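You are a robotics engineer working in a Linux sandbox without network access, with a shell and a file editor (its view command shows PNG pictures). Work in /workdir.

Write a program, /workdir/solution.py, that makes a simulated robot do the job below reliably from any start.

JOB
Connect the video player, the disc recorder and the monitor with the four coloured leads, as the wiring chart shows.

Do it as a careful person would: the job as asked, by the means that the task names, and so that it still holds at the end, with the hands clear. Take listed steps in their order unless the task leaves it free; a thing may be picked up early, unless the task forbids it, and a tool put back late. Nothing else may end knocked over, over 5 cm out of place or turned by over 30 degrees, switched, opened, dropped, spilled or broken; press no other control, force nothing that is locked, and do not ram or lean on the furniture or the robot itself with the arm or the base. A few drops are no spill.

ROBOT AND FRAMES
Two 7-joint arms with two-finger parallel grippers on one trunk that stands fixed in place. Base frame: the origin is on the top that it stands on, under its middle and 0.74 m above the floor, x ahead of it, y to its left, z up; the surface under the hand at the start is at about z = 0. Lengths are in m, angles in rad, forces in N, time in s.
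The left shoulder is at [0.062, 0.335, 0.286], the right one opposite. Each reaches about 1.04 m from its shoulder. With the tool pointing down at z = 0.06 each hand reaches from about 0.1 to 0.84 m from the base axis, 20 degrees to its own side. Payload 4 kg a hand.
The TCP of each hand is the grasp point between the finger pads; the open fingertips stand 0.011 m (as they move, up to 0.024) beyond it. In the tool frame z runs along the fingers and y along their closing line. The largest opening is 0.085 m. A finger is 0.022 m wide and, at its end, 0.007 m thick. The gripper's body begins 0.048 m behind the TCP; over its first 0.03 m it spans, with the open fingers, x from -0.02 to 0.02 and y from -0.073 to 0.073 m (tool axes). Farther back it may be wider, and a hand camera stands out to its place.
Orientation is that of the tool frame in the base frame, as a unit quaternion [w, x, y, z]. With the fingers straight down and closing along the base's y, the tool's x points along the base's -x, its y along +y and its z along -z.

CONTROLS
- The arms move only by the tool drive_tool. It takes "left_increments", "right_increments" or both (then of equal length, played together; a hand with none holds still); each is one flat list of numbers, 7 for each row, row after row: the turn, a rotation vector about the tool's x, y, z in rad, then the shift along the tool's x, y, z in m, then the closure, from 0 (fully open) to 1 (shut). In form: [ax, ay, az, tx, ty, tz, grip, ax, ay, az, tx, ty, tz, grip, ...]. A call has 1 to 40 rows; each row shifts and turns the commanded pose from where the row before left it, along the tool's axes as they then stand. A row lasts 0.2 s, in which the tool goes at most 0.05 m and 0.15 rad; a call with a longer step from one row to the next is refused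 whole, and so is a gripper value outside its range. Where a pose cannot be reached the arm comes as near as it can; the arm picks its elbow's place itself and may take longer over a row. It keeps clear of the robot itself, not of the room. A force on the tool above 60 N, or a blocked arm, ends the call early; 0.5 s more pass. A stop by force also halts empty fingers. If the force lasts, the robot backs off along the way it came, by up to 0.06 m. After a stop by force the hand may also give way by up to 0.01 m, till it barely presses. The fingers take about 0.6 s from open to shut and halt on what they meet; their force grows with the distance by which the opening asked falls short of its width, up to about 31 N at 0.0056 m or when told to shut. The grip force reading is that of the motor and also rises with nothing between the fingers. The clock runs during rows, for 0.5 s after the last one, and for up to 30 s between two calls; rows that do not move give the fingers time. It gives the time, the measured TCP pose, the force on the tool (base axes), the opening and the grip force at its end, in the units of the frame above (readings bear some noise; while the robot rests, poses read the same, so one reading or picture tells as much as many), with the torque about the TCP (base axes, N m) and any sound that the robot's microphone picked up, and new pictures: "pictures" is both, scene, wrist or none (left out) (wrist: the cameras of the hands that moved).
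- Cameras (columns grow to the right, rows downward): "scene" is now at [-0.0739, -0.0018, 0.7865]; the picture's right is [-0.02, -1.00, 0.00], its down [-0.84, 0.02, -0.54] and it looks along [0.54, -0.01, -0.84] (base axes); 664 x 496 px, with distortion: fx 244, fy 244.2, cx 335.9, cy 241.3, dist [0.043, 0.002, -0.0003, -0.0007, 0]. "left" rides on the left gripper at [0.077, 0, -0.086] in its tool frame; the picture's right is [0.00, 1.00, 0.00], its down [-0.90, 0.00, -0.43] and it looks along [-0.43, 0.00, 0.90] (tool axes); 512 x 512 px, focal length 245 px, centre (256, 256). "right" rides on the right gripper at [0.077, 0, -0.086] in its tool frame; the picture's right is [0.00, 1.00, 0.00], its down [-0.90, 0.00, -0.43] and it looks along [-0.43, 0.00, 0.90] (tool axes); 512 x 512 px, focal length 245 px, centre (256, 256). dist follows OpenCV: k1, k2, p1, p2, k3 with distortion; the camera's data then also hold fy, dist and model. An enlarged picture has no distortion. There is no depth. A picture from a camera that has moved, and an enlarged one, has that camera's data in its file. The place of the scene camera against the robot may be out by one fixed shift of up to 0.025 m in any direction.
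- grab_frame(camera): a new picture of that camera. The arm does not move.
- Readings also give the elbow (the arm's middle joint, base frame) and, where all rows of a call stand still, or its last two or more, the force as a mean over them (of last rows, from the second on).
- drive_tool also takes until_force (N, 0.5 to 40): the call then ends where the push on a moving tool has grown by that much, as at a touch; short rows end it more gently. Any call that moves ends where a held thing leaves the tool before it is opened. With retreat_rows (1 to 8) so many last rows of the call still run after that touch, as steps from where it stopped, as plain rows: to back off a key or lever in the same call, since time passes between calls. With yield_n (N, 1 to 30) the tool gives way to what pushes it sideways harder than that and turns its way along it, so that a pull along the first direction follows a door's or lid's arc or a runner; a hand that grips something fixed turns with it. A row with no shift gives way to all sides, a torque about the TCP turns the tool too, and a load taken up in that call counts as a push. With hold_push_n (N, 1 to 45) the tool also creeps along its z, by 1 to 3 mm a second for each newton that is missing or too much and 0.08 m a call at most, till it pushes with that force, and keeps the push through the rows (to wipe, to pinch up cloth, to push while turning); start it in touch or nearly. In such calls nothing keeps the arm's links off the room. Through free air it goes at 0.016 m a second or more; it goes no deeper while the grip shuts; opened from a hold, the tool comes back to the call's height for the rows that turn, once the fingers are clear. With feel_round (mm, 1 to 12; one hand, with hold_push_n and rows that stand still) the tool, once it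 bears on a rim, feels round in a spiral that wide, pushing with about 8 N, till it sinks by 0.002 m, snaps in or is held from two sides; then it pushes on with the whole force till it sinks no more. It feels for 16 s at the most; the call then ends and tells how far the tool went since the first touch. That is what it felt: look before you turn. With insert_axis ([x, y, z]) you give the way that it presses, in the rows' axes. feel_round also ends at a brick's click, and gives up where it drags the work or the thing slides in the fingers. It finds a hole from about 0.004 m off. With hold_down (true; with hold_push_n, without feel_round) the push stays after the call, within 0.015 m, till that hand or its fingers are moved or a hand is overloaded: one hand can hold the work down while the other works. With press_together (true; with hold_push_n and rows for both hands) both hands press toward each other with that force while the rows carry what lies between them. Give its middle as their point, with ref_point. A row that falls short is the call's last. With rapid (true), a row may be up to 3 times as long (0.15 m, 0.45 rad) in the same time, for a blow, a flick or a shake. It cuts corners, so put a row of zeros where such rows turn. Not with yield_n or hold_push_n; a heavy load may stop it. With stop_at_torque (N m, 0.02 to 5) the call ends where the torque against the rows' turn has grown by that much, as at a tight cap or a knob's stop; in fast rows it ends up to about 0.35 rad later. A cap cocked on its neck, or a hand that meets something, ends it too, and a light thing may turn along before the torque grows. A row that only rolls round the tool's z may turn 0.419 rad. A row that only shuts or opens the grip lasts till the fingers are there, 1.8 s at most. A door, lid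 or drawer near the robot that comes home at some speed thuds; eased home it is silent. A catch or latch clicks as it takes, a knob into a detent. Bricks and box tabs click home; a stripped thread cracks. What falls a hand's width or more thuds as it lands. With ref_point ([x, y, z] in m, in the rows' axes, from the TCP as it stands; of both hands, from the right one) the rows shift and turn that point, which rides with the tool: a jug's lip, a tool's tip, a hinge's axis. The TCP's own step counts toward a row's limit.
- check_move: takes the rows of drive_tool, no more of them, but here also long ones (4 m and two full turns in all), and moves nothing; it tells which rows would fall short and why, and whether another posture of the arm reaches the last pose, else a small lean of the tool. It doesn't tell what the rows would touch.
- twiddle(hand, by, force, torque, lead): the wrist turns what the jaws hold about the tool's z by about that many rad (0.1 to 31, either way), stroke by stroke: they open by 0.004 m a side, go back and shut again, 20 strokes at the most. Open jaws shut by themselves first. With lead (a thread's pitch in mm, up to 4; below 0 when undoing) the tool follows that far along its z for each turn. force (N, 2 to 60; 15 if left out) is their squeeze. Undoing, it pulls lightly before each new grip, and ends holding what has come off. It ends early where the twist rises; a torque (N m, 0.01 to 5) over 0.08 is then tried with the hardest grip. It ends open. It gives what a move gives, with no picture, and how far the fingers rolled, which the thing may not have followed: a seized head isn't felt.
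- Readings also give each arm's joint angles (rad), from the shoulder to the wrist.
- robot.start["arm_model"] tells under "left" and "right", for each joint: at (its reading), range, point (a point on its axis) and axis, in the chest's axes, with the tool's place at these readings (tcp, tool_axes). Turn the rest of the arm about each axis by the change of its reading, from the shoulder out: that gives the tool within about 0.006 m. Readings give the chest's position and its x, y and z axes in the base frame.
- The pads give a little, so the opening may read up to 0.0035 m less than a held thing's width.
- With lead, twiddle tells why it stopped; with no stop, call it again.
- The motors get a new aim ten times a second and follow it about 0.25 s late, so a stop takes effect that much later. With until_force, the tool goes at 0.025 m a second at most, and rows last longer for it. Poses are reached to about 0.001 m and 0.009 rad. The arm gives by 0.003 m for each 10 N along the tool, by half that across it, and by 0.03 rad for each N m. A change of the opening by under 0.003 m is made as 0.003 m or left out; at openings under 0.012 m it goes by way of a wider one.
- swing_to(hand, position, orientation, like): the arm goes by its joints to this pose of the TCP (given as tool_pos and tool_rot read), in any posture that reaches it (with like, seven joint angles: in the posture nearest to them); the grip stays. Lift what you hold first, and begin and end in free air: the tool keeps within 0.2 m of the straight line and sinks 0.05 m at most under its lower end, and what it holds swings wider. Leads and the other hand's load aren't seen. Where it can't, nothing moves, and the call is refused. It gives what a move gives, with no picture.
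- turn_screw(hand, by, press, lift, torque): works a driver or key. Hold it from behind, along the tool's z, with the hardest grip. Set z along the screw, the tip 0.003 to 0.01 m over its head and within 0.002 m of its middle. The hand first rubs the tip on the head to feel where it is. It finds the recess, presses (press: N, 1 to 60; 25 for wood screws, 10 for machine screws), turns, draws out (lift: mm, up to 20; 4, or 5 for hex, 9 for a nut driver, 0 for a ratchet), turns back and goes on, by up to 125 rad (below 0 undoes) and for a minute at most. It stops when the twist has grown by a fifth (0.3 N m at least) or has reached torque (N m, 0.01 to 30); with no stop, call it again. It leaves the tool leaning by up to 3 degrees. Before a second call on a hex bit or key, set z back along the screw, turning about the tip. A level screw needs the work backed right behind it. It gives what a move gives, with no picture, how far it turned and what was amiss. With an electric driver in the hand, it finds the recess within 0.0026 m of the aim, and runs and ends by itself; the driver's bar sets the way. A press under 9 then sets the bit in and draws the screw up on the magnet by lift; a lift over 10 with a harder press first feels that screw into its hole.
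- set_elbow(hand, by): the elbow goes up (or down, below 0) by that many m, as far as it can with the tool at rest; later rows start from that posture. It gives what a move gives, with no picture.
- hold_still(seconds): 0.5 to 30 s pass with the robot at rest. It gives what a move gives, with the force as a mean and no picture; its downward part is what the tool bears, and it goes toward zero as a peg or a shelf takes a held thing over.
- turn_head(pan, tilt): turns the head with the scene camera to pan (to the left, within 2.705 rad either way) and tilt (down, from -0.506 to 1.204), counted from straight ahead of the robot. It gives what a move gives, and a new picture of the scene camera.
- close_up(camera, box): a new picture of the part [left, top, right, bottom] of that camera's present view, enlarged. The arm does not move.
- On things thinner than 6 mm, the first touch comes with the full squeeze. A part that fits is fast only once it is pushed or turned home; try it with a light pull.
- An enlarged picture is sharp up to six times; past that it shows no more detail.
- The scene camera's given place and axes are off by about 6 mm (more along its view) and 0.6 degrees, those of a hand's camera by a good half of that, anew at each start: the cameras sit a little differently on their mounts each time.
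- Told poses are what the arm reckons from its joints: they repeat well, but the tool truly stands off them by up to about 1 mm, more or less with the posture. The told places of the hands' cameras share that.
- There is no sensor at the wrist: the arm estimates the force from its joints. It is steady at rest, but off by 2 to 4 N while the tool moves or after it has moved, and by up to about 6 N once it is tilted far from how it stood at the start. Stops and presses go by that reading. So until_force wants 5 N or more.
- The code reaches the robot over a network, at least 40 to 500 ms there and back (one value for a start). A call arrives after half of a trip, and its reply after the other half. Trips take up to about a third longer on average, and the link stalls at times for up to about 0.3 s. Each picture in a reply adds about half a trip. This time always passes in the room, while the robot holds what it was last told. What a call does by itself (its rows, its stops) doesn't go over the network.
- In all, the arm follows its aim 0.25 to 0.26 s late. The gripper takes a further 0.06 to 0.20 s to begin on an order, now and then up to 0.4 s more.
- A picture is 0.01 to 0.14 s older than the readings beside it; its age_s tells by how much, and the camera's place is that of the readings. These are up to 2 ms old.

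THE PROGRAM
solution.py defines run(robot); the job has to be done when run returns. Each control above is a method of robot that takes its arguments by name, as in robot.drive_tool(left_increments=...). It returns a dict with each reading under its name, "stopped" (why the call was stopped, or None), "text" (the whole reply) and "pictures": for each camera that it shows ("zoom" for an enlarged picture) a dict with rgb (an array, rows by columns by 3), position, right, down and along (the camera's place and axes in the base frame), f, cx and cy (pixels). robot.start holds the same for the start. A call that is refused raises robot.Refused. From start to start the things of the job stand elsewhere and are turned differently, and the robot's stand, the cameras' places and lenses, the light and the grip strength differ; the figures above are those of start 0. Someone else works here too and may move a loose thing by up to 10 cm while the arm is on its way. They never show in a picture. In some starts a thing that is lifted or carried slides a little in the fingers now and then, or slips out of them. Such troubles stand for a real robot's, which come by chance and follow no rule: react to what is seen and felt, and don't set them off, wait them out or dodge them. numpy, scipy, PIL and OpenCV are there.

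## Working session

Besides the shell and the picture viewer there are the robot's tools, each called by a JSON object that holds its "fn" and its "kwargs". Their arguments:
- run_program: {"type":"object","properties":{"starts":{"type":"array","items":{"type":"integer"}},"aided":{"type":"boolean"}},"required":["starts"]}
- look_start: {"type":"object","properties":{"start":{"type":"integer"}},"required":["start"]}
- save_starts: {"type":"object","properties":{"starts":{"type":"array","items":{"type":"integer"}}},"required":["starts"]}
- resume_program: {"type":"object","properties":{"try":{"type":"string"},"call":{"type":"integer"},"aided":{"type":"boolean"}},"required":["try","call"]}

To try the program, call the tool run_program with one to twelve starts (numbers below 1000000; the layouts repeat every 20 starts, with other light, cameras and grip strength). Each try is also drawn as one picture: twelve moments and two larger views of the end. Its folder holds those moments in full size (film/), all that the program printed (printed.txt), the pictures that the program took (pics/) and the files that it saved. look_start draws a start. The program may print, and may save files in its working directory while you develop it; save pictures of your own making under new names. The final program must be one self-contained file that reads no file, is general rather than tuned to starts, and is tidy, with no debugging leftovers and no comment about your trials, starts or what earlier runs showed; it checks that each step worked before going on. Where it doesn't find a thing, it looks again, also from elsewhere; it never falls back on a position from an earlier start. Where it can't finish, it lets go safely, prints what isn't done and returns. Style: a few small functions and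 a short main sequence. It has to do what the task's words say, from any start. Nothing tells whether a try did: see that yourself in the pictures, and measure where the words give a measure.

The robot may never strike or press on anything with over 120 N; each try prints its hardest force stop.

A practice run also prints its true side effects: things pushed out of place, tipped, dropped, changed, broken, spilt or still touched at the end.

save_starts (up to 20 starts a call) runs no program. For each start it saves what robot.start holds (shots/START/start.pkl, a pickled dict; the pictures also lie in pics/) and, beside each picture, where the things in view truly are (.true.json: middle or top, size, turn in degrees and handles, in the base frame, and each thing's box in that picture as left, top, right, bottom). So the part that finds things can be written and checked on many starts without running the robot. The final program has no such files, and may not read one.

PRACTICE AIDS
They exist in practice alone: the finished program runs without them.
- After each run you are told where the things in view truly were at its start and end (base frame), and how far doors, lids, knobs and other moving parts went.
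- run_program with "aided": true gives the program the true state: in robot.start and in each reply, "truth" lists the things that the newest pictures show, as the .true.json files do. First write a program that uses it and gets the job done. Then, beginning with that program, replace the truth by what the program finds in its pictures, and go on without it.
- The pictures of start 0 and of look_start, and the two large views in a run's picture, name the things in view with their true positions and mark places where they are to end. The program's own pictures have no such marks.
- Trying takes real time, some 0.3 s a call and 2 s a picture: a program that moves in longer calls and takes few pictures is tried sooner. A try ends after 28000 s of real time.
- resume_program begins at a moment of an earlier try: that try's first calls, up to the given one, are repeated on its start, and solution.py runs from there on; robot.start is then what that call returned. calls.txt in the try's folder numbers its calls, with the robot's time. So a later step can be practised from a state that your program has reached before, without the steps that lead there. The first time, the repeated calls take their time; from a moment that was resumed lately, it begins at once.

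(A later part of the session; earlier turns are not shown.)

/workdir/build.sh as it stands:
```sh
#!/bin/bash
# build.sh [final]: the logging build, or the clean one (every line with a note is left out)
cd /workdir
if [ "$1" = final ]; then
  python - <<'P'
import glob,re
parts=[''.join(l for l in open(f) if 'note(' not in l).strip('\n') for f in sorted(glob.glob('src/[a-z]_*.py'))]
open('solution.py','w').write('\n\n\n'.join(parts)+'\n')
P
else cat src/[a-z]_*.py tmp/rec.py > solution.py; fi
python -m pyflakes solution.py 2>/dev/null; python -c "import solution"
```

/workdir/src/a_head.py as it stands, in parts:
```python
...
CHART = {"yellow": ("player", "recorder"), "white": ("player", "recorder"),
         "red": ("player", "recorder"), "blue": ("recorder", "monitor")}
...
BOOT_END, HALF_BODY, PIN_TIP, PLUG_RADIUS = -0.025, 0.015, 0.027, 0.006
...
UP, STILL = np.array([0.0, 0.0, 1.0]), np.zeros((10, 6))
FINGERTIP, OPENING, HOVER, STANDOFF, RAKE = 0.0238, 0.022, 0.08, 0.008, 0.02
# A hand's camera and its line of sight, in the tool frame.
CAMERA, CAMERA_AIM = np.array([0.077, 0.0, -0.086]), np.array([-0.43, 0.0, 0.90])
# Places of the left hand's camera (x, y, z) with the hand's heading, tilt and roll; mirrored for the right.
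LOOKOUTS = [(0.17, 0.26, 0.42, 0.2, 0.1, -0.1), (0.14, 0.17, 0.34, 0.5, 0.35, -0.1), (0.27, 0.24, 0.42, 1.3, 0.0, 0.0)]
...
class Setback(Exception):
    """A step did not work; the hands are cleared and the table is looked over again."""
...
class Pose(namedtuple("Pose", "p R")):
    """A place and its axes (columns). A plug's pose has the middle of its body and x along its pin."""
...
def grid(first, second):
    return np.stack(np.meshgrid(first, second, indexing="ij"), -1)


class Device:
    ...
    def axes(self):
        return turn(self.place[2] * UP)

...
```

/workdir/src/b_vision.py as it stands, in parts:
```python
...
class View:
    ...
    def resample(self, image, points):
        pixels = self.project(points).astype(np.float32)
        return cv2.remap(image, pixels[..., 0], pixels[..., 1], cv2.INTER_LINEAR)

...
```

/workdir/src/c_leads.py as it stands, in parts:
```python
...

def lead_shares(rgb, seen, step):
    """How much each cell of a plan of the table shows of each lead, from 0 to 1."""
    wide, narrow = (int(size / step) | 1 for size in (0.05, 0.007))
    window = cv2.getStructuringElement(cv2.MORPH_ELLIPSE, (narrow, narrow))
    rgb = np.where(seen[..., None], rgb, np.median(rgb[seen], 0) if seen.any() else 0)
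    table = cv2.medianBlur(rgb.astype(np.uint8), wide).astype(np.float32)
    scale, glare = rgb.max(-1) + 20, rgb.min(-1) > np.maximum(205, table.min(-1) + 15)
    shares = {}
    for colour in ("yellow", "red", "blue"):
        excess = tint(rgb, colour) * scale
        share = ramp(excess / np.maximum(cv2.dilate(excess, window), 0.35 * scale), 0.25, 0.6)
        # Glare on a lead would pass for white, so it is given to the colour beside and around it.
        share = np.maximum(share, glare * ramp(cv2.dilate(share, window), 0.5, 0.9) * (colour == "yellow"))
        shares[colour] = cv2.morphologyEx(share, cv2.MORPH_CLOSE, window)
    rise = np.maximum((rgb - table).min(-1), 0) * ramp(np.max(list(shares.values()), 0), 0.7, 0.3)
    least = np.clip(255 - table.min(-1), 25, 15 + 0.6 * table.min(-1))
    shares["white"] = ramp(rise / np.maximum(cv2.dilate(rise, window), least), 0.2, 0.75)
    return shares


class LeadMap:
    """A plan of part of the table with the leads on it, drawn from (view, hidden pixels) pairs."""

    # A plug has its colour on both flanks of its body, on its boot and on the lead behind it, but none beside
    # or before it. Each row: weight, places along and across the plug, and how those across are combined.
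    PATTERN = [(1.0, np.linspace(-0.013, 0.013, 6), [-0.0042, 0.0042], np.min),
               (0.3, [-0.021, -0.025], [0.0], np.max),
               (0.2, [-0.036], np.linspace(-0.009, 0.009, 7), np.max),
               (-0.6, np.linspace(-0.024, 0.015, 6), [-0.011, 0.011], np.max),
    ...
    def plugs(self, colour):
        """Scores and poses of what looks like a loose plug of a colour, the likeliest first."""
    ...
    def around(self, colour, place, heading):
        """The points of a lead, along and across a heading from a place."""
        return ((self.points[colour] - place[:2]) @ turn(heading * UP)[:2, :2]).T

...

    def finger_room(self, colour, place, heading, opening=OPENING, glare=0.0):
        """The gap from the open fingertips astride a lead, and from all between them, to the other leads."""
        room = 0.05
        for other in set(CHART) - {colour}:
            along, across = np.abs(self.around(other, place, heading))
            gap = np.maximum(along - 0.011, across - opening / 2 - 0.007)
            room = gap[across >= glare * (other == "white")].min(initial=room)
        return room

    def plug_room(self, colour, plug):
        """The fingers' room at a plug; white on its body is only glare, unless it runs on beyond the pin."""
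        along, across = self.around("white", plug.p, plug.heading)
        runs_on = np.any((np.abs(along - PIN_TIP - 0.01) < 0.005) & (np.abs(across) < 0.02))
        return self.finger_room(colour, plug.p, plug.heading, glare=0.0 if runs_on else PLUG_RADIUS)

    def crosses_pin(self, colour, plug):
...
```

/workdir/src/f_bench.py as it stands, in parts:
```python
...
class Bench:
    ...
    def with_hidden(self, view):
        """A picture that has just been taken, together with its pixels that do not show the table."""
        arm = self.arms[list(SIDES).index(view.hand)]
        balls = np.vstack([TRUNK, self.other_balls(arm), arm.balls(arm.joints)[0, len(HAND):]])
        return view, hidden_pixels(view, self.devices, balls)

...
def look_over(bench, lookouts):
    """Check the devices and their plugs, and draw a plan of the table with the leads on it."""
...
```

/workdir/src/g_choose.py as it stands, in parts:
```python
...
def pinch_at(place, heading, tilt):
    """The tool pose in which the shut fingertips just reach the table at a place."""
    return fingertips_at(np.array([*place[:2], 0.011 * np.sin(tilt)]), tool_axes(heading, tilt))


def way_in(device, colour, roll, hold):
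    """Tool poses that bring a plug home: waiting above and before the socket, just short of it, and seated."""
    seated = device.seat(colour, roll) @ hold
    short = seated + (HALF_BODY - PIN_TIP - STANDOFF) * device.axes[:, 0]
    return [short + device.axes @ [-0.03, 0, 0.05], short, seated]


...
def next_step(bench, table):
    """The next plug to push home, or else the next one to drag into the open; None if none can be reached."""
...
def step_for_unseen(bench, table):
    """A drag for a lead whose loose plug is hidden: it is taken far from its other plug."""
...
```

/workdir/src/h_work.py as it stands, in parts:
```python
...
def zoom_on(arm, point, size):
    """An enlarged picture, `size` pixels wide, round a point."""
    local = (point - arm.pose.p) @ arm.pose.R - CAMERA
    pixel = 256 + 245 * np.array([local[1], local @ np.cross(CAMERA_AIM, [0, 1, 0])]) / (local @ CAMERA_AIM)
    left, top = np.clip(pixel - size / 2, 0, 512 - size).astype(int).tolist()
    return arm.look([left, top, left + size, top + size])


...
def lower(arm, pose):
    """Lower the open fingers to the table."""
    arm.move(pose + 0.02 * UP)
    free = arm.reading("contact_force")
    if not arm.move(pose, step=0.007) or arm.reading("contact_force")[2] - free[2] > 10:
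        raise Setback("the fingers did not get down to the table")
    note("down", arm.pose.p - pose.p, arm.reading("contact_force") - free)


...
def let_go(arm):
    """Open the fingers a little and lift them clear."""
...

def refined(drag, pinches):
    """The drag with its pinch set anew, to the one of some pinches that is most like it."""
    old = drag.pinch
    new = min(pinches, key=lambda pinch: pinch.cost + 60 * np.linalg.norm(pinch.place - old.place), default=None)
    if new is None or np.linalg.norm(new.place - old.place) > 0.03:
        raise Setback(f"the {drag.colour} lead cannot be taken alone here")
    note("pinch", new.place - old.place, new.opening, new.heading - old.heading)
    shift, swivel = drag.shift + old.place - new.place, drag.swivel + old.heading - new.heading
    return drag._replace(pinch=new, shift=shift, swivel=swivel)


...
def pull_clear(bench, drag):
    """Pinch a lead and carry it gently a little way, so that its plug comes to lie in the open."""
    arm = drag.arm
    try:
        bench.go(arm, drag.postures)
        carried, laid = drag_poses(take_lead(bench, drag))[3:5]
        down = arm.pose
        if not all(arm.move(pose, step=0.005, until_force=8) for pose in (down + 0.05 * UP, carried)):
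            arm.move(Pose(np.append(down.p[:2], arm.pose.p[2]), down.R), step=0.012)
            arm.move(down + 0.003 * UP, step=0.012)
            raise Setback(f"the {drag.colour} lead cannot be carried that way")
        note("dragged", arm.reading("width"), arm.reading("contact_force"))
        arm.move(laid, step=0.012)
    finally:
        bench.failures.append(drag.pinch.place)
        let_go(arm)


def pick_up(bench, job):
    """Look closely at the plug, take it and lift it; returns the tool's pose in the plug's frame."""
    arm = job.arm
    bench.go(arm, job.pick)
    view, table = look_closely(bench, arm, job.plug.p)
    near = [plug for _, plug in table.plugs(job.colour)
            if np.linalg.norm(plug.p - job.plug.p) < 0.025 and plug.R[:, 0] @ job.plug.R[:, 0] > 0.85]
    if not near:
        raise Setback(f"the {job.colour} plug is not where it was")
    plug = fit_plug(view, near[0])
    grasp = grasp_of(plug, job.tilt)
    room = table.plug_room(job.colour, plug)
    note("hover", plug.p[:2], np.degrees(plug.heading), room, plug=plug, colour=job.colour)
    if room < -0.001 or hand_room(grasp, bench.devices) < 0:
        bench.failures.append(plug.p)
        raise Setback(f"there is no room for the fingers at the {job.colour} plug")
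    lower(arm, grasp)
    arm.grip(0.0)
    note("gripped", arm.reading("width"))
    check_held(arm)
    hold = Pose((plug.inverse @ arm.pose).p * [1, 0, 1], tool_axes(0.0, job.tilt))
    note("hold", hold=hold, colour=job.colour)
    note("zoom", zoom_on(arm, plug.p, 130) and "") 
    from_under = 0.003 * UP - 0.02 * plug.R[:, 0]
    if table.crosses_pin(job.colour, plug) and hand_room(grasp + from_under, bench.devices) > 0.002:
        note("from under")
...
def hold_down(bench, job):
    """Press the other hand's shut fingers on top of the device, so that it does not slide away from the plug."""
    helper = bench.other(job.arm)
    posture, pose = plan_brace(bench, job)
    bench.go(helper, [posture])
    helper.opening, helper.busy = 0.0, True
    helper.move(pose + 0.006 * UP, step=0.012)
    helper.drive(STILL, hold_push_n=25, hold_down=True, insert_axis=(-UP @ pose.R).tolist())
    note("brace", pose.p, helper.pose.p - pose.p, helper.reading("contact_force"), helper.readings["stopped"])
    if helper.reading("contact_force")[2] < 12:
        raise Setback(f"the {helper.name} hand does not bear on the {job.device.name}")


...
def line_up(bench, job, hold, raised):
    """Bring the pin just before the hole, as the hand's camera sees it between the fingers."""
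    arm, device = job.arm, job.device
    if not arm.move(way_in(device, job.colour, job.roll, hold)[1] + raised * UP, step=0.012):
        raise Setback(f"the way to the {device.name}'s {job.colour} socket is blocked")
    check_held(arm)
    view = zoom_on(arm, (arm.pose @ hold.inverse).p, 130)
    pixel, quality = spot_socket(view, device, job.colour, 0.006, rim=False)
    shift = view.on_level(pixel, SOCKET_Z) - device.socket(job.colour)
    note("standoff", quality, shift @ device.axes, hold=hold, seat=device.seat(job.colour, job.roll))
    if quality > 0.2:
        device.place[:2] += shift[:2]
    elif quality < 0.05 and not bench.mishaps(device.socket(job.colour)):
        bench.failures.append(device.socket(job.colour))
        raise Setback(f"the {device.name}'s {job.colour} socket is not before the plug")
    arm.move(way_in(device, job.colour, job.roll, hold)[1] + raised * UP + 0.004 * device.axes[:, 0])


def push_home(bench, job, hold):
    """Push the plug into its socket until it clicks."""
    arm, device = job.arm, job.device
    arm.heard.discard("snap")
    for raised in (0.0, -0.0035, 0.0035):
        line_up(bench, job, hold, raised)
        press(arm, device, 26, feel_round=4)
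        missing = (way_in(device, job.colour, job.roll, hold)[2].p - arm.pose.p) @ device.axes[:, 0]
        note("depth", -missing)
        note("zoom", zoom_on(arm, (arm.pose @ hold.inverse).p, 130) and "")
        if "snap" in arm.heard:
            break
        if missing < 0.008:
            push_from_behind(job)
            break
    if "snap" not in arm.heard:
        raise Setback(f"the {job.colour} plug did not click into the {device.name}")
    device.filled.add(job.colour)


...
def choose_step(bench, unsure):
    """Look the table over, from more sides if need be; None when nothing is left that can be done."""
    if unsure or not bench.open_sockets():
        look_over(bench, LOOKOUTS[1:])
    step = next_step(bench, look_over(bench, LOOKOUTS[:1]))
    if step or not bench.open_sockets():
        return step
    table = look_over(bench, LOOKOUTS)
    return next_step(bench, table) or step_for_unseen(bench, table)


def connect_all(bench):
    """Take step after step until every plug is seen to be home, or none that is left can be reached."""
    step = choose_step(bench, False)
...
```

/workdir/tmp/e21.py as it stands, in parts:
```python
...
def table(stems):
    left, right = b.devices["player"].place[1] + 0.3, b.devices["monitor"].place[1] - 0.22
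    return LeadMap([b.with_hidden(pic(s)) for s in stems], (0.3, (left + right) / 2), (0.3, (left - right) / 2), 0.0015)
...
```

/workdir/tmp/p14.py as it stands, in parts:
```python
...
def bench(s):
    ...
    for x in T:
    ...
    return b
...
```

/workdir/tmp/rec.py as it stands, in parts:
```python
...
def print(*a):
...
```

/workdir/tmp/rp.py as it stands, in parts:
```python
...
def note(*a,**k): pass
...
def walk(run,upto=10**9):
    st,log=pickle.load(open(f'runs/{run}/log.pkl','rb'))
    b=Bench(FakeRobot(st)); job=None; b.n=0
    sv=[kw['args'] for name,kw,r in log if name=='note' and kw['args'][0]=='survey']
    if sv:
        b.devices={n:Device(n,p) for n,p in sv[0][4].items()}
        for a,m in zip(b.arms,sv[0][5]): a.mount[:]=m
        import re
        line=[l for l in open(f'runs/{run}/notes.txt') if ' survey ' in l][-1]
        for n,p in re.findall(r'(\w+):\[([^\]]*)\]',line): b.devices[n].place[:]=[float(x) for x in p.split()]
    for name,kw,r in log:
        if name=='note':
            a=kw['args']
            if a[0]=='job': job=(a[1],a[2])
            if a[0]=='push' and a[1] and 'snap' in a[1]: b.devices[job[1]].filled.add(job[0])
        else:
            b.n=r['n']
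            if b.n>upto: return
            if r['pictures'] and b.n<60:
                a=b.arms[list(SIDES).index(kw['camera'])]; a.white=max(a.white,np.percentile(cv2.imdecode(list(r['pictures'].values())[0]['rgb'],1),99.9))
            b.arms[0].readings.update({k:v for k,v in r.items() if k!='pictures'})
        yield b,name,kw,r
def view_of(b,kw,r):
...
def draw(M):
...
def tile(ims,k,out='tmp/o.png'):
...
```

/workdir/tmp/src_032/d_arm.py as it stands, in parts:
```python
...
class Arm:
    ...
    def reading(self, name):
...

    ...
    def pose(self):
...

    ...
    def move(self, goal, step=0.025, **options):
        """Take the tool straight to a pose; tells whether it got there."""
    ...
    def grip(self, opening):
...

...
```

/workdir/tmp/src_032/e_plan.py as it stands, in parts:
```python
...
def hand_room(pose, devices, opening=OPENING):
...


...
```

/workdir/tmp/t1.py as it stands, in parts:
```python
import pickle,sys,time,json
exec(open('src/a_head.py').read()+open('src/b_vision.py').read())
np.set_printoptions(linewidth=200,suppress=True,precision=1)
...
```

View /workdir/tmp/o.png

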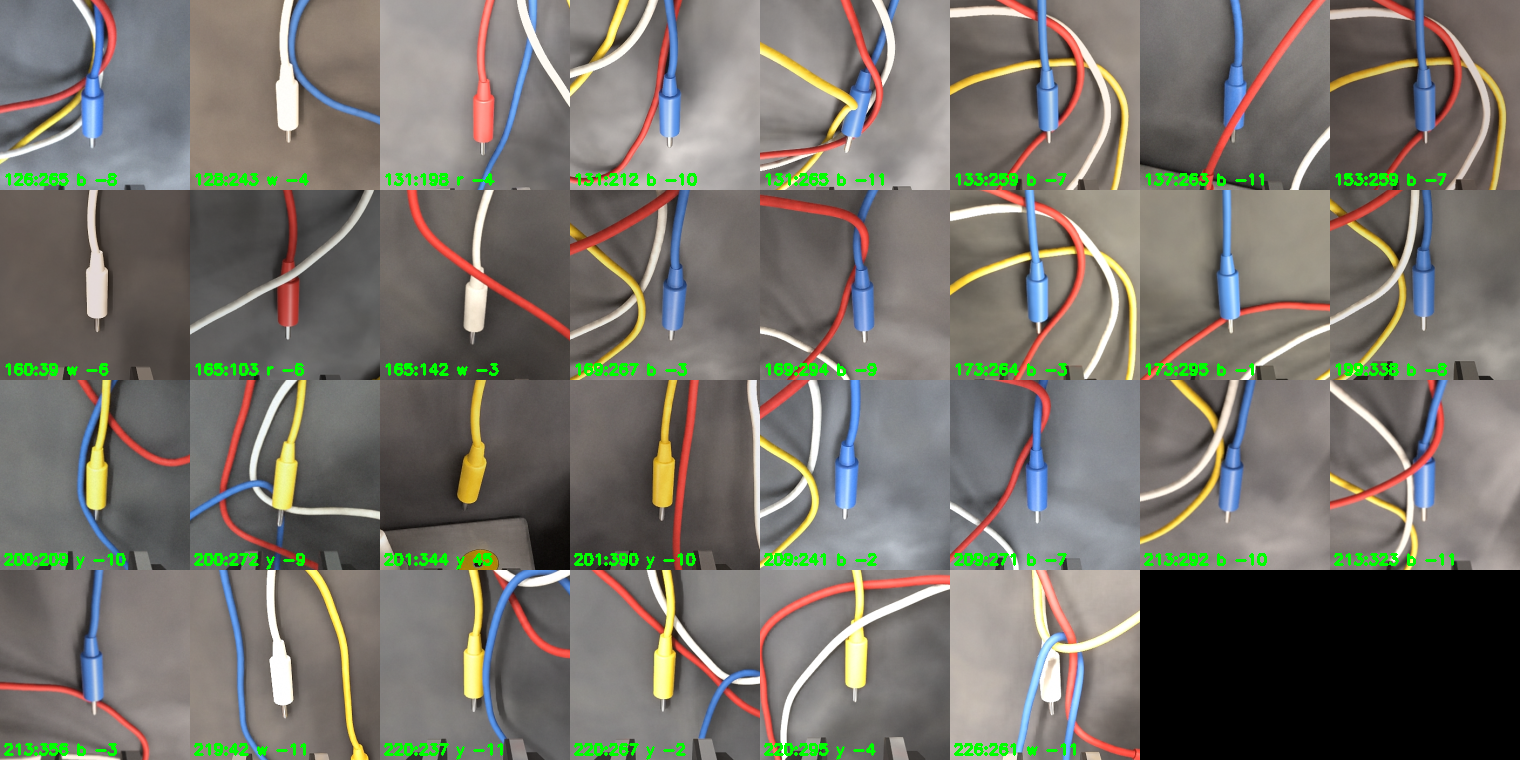

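```bash
cd /workdir && cp -r src tmp/src_038 && python - <<'E'
def sub(p,old,new):
    s=open(p).read(); assert s.count(old)==1,(p,old,s.count(old)); open(p,'w').write(s.replace(old,new))
H='src/h_work.py'
sub(H,'''    arm.move(pose + 0.02 * UP)
    free = arm.reading("contact_force")
    if not arm.move(pose, step=0.007) or arm.reading("contact_force")[2] - free[2] > 10:
        raise Setback("the fingers did not get down to the table")
''','''    near, free = arm.move(pose + 0.02 * UP, until_force=TOUCH), arm.reading("contact_force")
    if not (near and arm.move(pose, step=0.007, until_force=TOUCH)) or arm.reading("contact_force")[2] - free[2] > 10:
        raise Setback("the fingers did not get down to the table")
''')
sub(H,'''def refined(drag, pinches):''','''def let_go_of_lead(bench, arm):
    """Open the fingers wide and lift them well clear, since a springy lead clings to fingers that stand close."""
    for _ in range(2):
        arm.grip(max((wide for wide in (0.035, 0.055) if hand_room(arm.pose, bench.devices, wide) > 0), default=OPENING))
        arm.move(arm.pose + (0.03 * UP - 0.04 * arm.pose.R[:, 2]))
    arm.grip(OPENING)


def refined(drag, pinches):''')
sub(H,'''        bench.failures.append(drag.pinch.place)
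        let_go(arm)
''','''        bench.failures.append(drag.pinch.place)
        if arm.pose.p[2] < 0.095:
            let_go_of_lead(bench, arm)
''')
sub(H,'''def pick_up(bench, job):''','''def nudge(bench, job, plug, table):
    """Push a plug sideways with the shut fingers, away from a lead that lies beside it; tells whether it could.

    The fingers come down over the plug and sweep out, so a raised lead stays behind them and a flat one below them.
    """
    middle = pinch_at(plug.p + 0.004 * plug.R[:, 0], plug.heading, 0.2)
    for away in (plug.R[:, 1], -plug.R[:, 1]):
        path = [middle + (aside * away + height * UP) for aside, height in NUDGE]
        if (table.finger_room(job.colour, plug.p + 0.025 * away, plug.heading) > 0.002
                and min(hand_room(pose, bench.devices, 0.0) for pose in path) > 0.004):
            job.arm.grip(0.0)
            note("nudge", away)
            return all(job.arm.move(pose, until_force=TOUCH) for pose in path)
    return False


def pick_up(bench, job):''')
sub(H,'''    if room < -0.001 or hand_room(grasp, bench.devices) < 0:
        bench.failures.append(plug.p)
''','''    if room < -0.001 or hand_room(grasp, bench.devices) < 0:
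        if room > 0 or not nudge(bench, job, plug, table):
            bench.failures.append(plug.p)
        note("after nudge", zoom_on(arm, plug.p, 200) and "")
''')
sub(H,'''    helper.move(pose + 0.006 * UP, step=0.012)
''','''    helper.move(pose + 0.006 * UP, until_force=TOUCH)
''')
sub(H,'''[1] + raised * UP, step=0.012):''','''[1] + raised * UP, until_force=TOUCH):''')
sub(H,'''        missing = (way_in(device, job.colour, job.roll, hold)[2].p - arm.pose.p) @ device.axes[:, 0]
        note("depth", -missing)
''','''        missing, *astray = (way_in(device, job.colour, job.roll, hold)[2].p - arm.pose.p) @ device.axes
        note("depth", -missing, astray)
''')
sub(H,'''        if "snap" in arm.heard:
            break
        if missing''','''        if "snap" in arm.heard or np.hypot(*astray) > 0.0065:
            break
        if missing''')
sub(H,'''    table = look_over(bench, LOOKOUTS)
    return next_step(bench, table) or step_for_unseen(bench, table)
''','''    table = look_over(bench, LOOKOUTS)
    step = next_step(bench, table) or step_for_unseen(bench, table)
    if not step:
        bench.failures.clear()
    return step or next_step(bench, table)
''')
sub('src/a_head.py','''FINGERTIP, OPENING, HOVER, STANDOFF, RAKE = 0.0238, 0.022, 0.08, 0.008, 0.02
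''','''FINGERTIP, OPENING, HOVER, STANDOFF, RAKE = 0.0238, 0.022, 0.08, 0.008, 0.02
# The force at which a move close to things ends, and the fingertips' way (aside, height) when they nudge a plug.
TOUCH, NUDGE = 15, [(0.0, 0.015), (-0.015, 0.015), (-0.015, 0.0065), (0.012, 0.0065), (0.006, HOVER)]
''')
C='src/c_leads.py'
sub(C,'''    def finger_room(self, colour, place, heading, opening=OPENING, glare=0.0):
        """The gap from the open fingertips astride a lead, and from all between them, to the other leads."""
        room = 0.05
        for other in set(CHART) - {colour}:
            along, across = np.abs(self.around(other, place, heading))
            gap = np.maximum(along - 0.011, across - opening / 2 - 0.007)
            room = gap[across >= glare * (other == "white")].min(initial=room)
        return room

    def plug_room(self, colour, plug):
        """The fingers' room at a plug; white on its body is only glare, unless it runs on beyond the pin."""
        along, across = self.around("white", plug.p, plug.heading)
        runs_on = np.any((np.abs(along - PIN_TIP - 0.01) < 0.005) & (np.abs(across) < 0.02))
        return self.finger_room(colour, plug.p, plug.heading, glare=0.0 if runs_on else PLUG_RADIUS)
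''','''    def finger_room(self, colour, place, heading, opening=OPENING, glaring=()):
        """The gap from the open fingertips astride a lead, and from all between them, to the other leads."""
        room = 0.05
        for other in set(CHART) - {colour}:
            along, across = np.abs(self.around(other, place, heading))
            gap = np.maximum(along - 0.011, across - opening / 2 - 0.007)
            room = gap[across >= PLUG_RADIUS * (other in glaring)].min(initial=room)
        return room

    def plug_room(self, colour, plug):
        """The fingers' room at a plug; another colour on its body is only glare, unless it runs on beyond the pin."""
        def runs_on(other):
            along, across = self.around(other, plug.p, plug.heading)
            return np.any((np.abs(along - PIN_TIP - 0.01) < 0.005) & (np.abs(across) < 0.02))

        return self.finger_room(colour, plug.p, plug.heading, glaring=[c for c in CHART if not runs_on(c)])
''')
E
cat > tmp/e26.py <<'E'
"""room at the logged hovers with the present code, and whether a nudge would be made"""
exec(open('tmp/rp.py').read())
for run in sys.argv[1:]:
    last=None
    for b,name,kw,r in walk(run):
        if name=='close_up': last=(kw,r)
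        if name=='note' and kw['args'][0]=='hover':
            plug=Pose(*kw['plug']); c=kw['colour']; old=kw['args'][3]
            v=view_of(b,*last); t=LeadMap([b.with_hidden(v)],plug.p,(0.07,0.07),0.0005); room=t.plug_room(c,plug)
            if min(old,room)<-0.001:
                near={o:int((np.abs(t.around(o,plug.p,plug.heading))<[[0.011],[0.018]]).all(0).sum()) for o in CHART if o!=c}
                print(run[9:],b.n,c[0],'%.0f>%.0f'%(old*1e3,room*1e3),[round(t.finger_room(c,plug.p+0.025*a,plug.heading)*1e3) for a in (plug.R[:,1],-plug.R[:,1])],{k[0]:v for k,v in near.items() if v},end=' | ')
E
python tmp/e26.py $(ls runs | grep -E '^03[0138]_')
```

```text
123 234 y 4>-1 [1, 8] {'w': 82} | 126 265 b -8>-8 [6, -11] {'y': 247, 'w': 52, 'r': 58} | 128 243 w -4>-4 [-11, 11] {'b': 145} | 131 198 r -4>-4 [-11, 8] {'b': 268} | 131 212 b -10>-10 [9, -6] {'r': 328} | 131 265 b -11>-11 [-6, -4] {'y': 594, 'w': 40, 'r': 320} | 133 259 b -7>-7 [-10, 3] {'r': 314} | 137 263 b -11>-11 [-4, 4] {'r': 475} | 153 259 b -7>-7 [-10, 3] {'r': 308} | 160 39 w -6>31 [1, 8] {'y': 5} | 165 103 r -6>-6 [4, -11] {'w': 194} | 165 142 w -3>-3 [-11, 7] {'r': 87} | 169 267 b -3>-3 [10, -11] {'y': 221, 'w': 3} | 169 294 b -9>-9 [8, -7] {'r': 338} | 173 264 b -3>-3 [-11, -2] {'r': 106} | 173 295 b -1>-1 [-3, 7] {'r': 27} | 199 338 b -8>-8 [8, -11] {'y': 426, 'w': 23} | 200 209 y -10>-10 [2, -4] {'b': 293} | 200 272 y -9>-9 [3, -11] {'w': 143, 'b': 201} | 201 390 y -9>-10 [-6, 11] {'r': 395} | 206 73 w 10>-7 [7, 1] {'y': 92} | 209 241 b -2>-2 [9, -11] {'y': 90, 'w': 13} | 209 271 b -7>-7 [8, -10] {'r': 290} | 213 292 b -10>-10 [9, -11] {'y': 362, 'w': 52} | 213 323 b -11>-11 [4, -11] {'w': 207, 'r': 326} | 213 356 b -3>-3 [8, -6] {'r': 84} | 219 42 w -11>-6 [-8, -11] {'y': 142} | 220 237 y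 -11>-11 [-2, 11] {'b': 330} | 220 267 y -3>-3 [-11, 11] {'r': 67} | 220 295 y -5>-5 [11, -11] {'w': 160} | 226 261 w -11>-11 [-11, -5] {'r': 398, 'b': 665} | 247 286 w 3>-6 [8, 1] {'y': 56} | 
```

```bash
cd /workdir && sed -i "s/if r\['pictures'\] and b.n<60:/if r['pictures']:/" tmp/rp.py && cat > tmp/e27.py <<'E'
exec(open('tmp/rp.py').read())
ims=[]
for run,n in (('038_start219',42),('038_start206',73),('038_start247',286),('031_start160',39)):
    for b,name,kw,r in walk(run,n):
        if name=='close_up': last=(kw,r)
        if name=='note' and kw['args'][0]=='hover' and b.n==n:
            plug=Pose(*kw['plug']); v=view_of(b,*last); t=LeadMap([b.with_hidden(v)],plug.p,(0.07,0.07),0.0005)
            cells=np.insert(t.corner+grid(*[np.arange(0,0.14,0.0005)]*2),2,PLUG_RADIUS,-1)
            im=v.resample(v.rgb,cells).astype(np.uint8)[::-1,::-1,::-1]
            ims+=[cv2.resize(np.ascontiguousarray(x[70:210,70:210]),None,fx=2,fy=2) for x in (im,draw(t))]
            P=t.points['yellow']; P=P[np.linalg.norm(P-plug.p[:2],axis=1)<0.03]
            print(run,t.plug_room('white',plug),len(P),len(P) and np.percentile(v.resample(v.rgb,np.insert(P,2,PLUG_RADIUS,1)[None])[0],[10,50,90],axis=0).round().tolist())
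tile(ims,4)
E
python tmp/e27.py
```

```text
038_start219 -0.006237179264159396 262 [[251.0, 254.0, 245.0], [255.0, 255.0, 255.0], [255.0, 255.0, 255.0]]
038_start206 -0.007025550075914689 244 [[245.0, 243.0, 231.0], [254.0, 255.0, 255.0], [255.0, 255.0, 255.0]]
038_start247 -0.0056411516669115595 126 [[176.0, 174.0, 164.0], [250.0, 253.0, 249.0], [255.0, 255.0, 255.0]]
031_start160 0.031028225455307236 198 [[190.0, 187.0, 179.0], [228.0, 236.0, 236.0], [230.0, 239.0, 250.0]]
```

View /workdir/tmp/o.png

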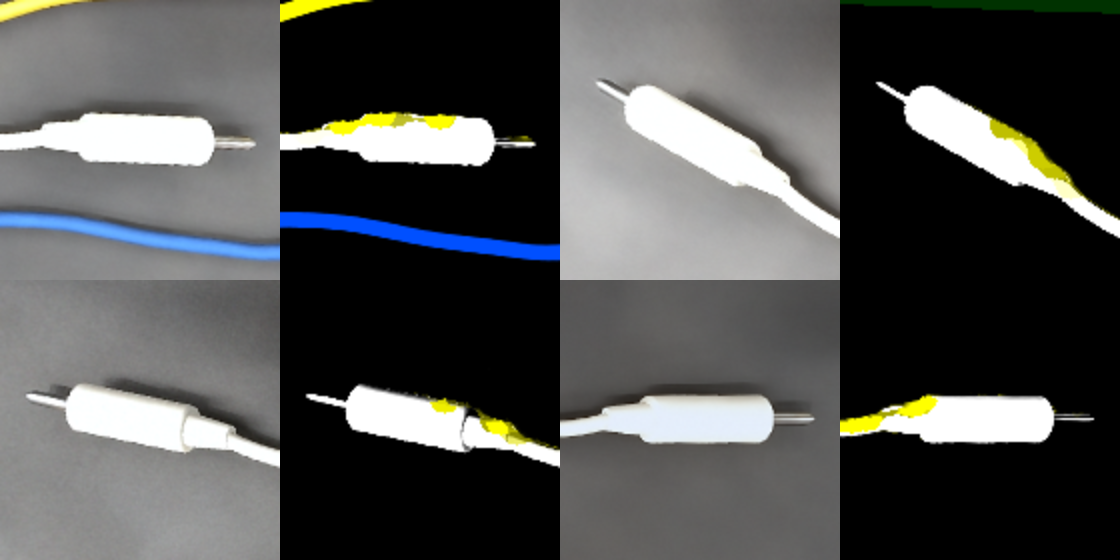

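```bash
cd /workdir && cat > tmp/e28.py <<'E'
"""false yellow on white plugs, and cover of true yellow plugs, with and without smoothing"""
exec(open('tmp/rp.py').read())
import inspect
src=open('src/c_leads.py').read(); src=src[src.index('def lead_shares'):src.index('class LeadMap')]
variants={'old':src}
for s in (0.0005,0.0008):
    variants[s]=src.replace("        # Glare on a lead would",f"        share = cv2.GaussianBlur(share, (0, 0), {s} / step)\n        # Glare on a lead would")
H=[]
for run in sys.argv[1:]:
    for b,name,kw,r in walk(run):
        if name=='close_up': last=(kw,r)
        if name=='note' and kw['args'][0]=='hover' and kw['colour'] in ('white','yellow'):
            H.append((run,b.n,kw['colour'],Pose(*kw['plug']),b.with_hidden(view_of(b,*last))))
for k,s in variants.items():
    exec(s); F=[];Y=[]
    for run,n,c,plug,vh in H:
        t=LeadMap([vh],plug.p,(0.07,0.07),0.0005); al,ac=t.around('yellow',plug.p,plug.heading)
        if c=='white': F.append(((np.abs(al+0.01)<0.025)&(np.abs(ac)<0.008)).sum())
        else: Y.append((((np.abs(al)<0.012)&(np.abs(ac)<0.005)).sum()/960,((al<-0.028)&(al>-0.05)&(np.abs(ac)<0.02)).sum(),max([s for s,p in t.plugs('yellow') if np.linalg.norm(p.p-plug.p)<0.02],default=0)))
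    F=np.array(F);Y=np.array(Y); print(k,len(F),'white plugs with yellow',(F>0).sum(),np.sort(F)[-8:],'| yellow cover',np.sort(Y[:,0])[:5],'lead',np.sort(Y[:,1])[:4],'score',np.sort(Y[:,2])[:5])
E
python tmp/e28.py $(ls runs | grep -E '^03[0138]_')
```

```text
old 85 white plugs with yellow 13 [ 68  70 126 244 260 262 307 602] | yellow cover [0.797 0.828 0.847 0.902 0.991] lead [212. 260. 298. 304.] score [1.272 1.318 1.326 1.337 1.337]
0.0005 85 white plugs with yellow 4 [  0   0   0   0   2   6 123 283] | yellow cover [0.54  0.567 0.621 0.623 0.677] lead [119. 136. 175. 214.] score [1.167 1.178 1.209 1.23  1.239]
0.0008 85 white plugs with yellow 2 [  0   0   0   0   0   0   6 269] | yellow cover [0.421 0.49  0.533 0.592 0.61 ] lead [0. 0. 0. 0.] score [0.914 0.952 1.019 1.073 1.108]
```

```bash
cd /workdir && sed -i 's/room = gap\[across >= PLUG_RADIUS \* (other in glaring)\]/room = gap[across >= (PLUG_RADIUS + 0.0015) * (other in glaring)]/' src/c_leads.py && python tmp/e26.py 038_start219 038_start206 038_start247 038_start220 030_start123 031_start165; echo; bash build.sh; awk 'length>120' solution.py | grep -v "note(" | head -3
```

```text
219 42 w -11>3 [-8, -11] {'y': 142} | 220 237 y -11>-11 [-2, 11] {'b': 330} | 220 267 y -3>-3 [-11, 11] {'r': 67} | 220 295 y -5>-5 [11, -11] {'w': 160} | 165 103 r -6>-6 [4, -11] {'w': 194} | 165 142 w -3>-3 [-11, 7] {'r': 87} | 
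        arm.grip(max((wide for wide in (0.035, 0.055) if hand_room(arm.pose, bench.devices, wide) > 0), default=OPENING))
    if isinstance(x, (float, np.floating)): return ('%.4f' % x) if abs(x) < 0.1 else ('%.3f' % x if abs(x) < 10 else '%.0f' % x)
    r.log.append(('note', dict(args=[str(x) if isinstance(x, Exception) else x for x in a], **{q: (tuple(v) if isinstance(v, Pose) else v) for q, v in k.items()}), {'pictures': {}}))
```

```bash
cd /workdir && python - <<'E'
p='src/h_work.py'; s=open(p).read()
old='''        arm.grip(max((wide for wide in (0.035, 0.055) if hand_room(arm.pose, bench.devices, wide) > 0), default=OPENING))
'''
new='''        arm.grip(max([OPENING] + [wide for wide in (0.035, 0.055) if hand_room(arm.pose, bench.devices, wide) > 0]))
'''
assert old in s; open(p,'w').write(s.replace(old,new))
E
bash build.sh; python tmp/lint.py | head -8
```

```text
unused top set()
Setback unused methods []
Pose unused methods []
Device unused methods []
View unused methods []
LeadMap unused methods []
Arm unused methods []
Bench unused methods []
```

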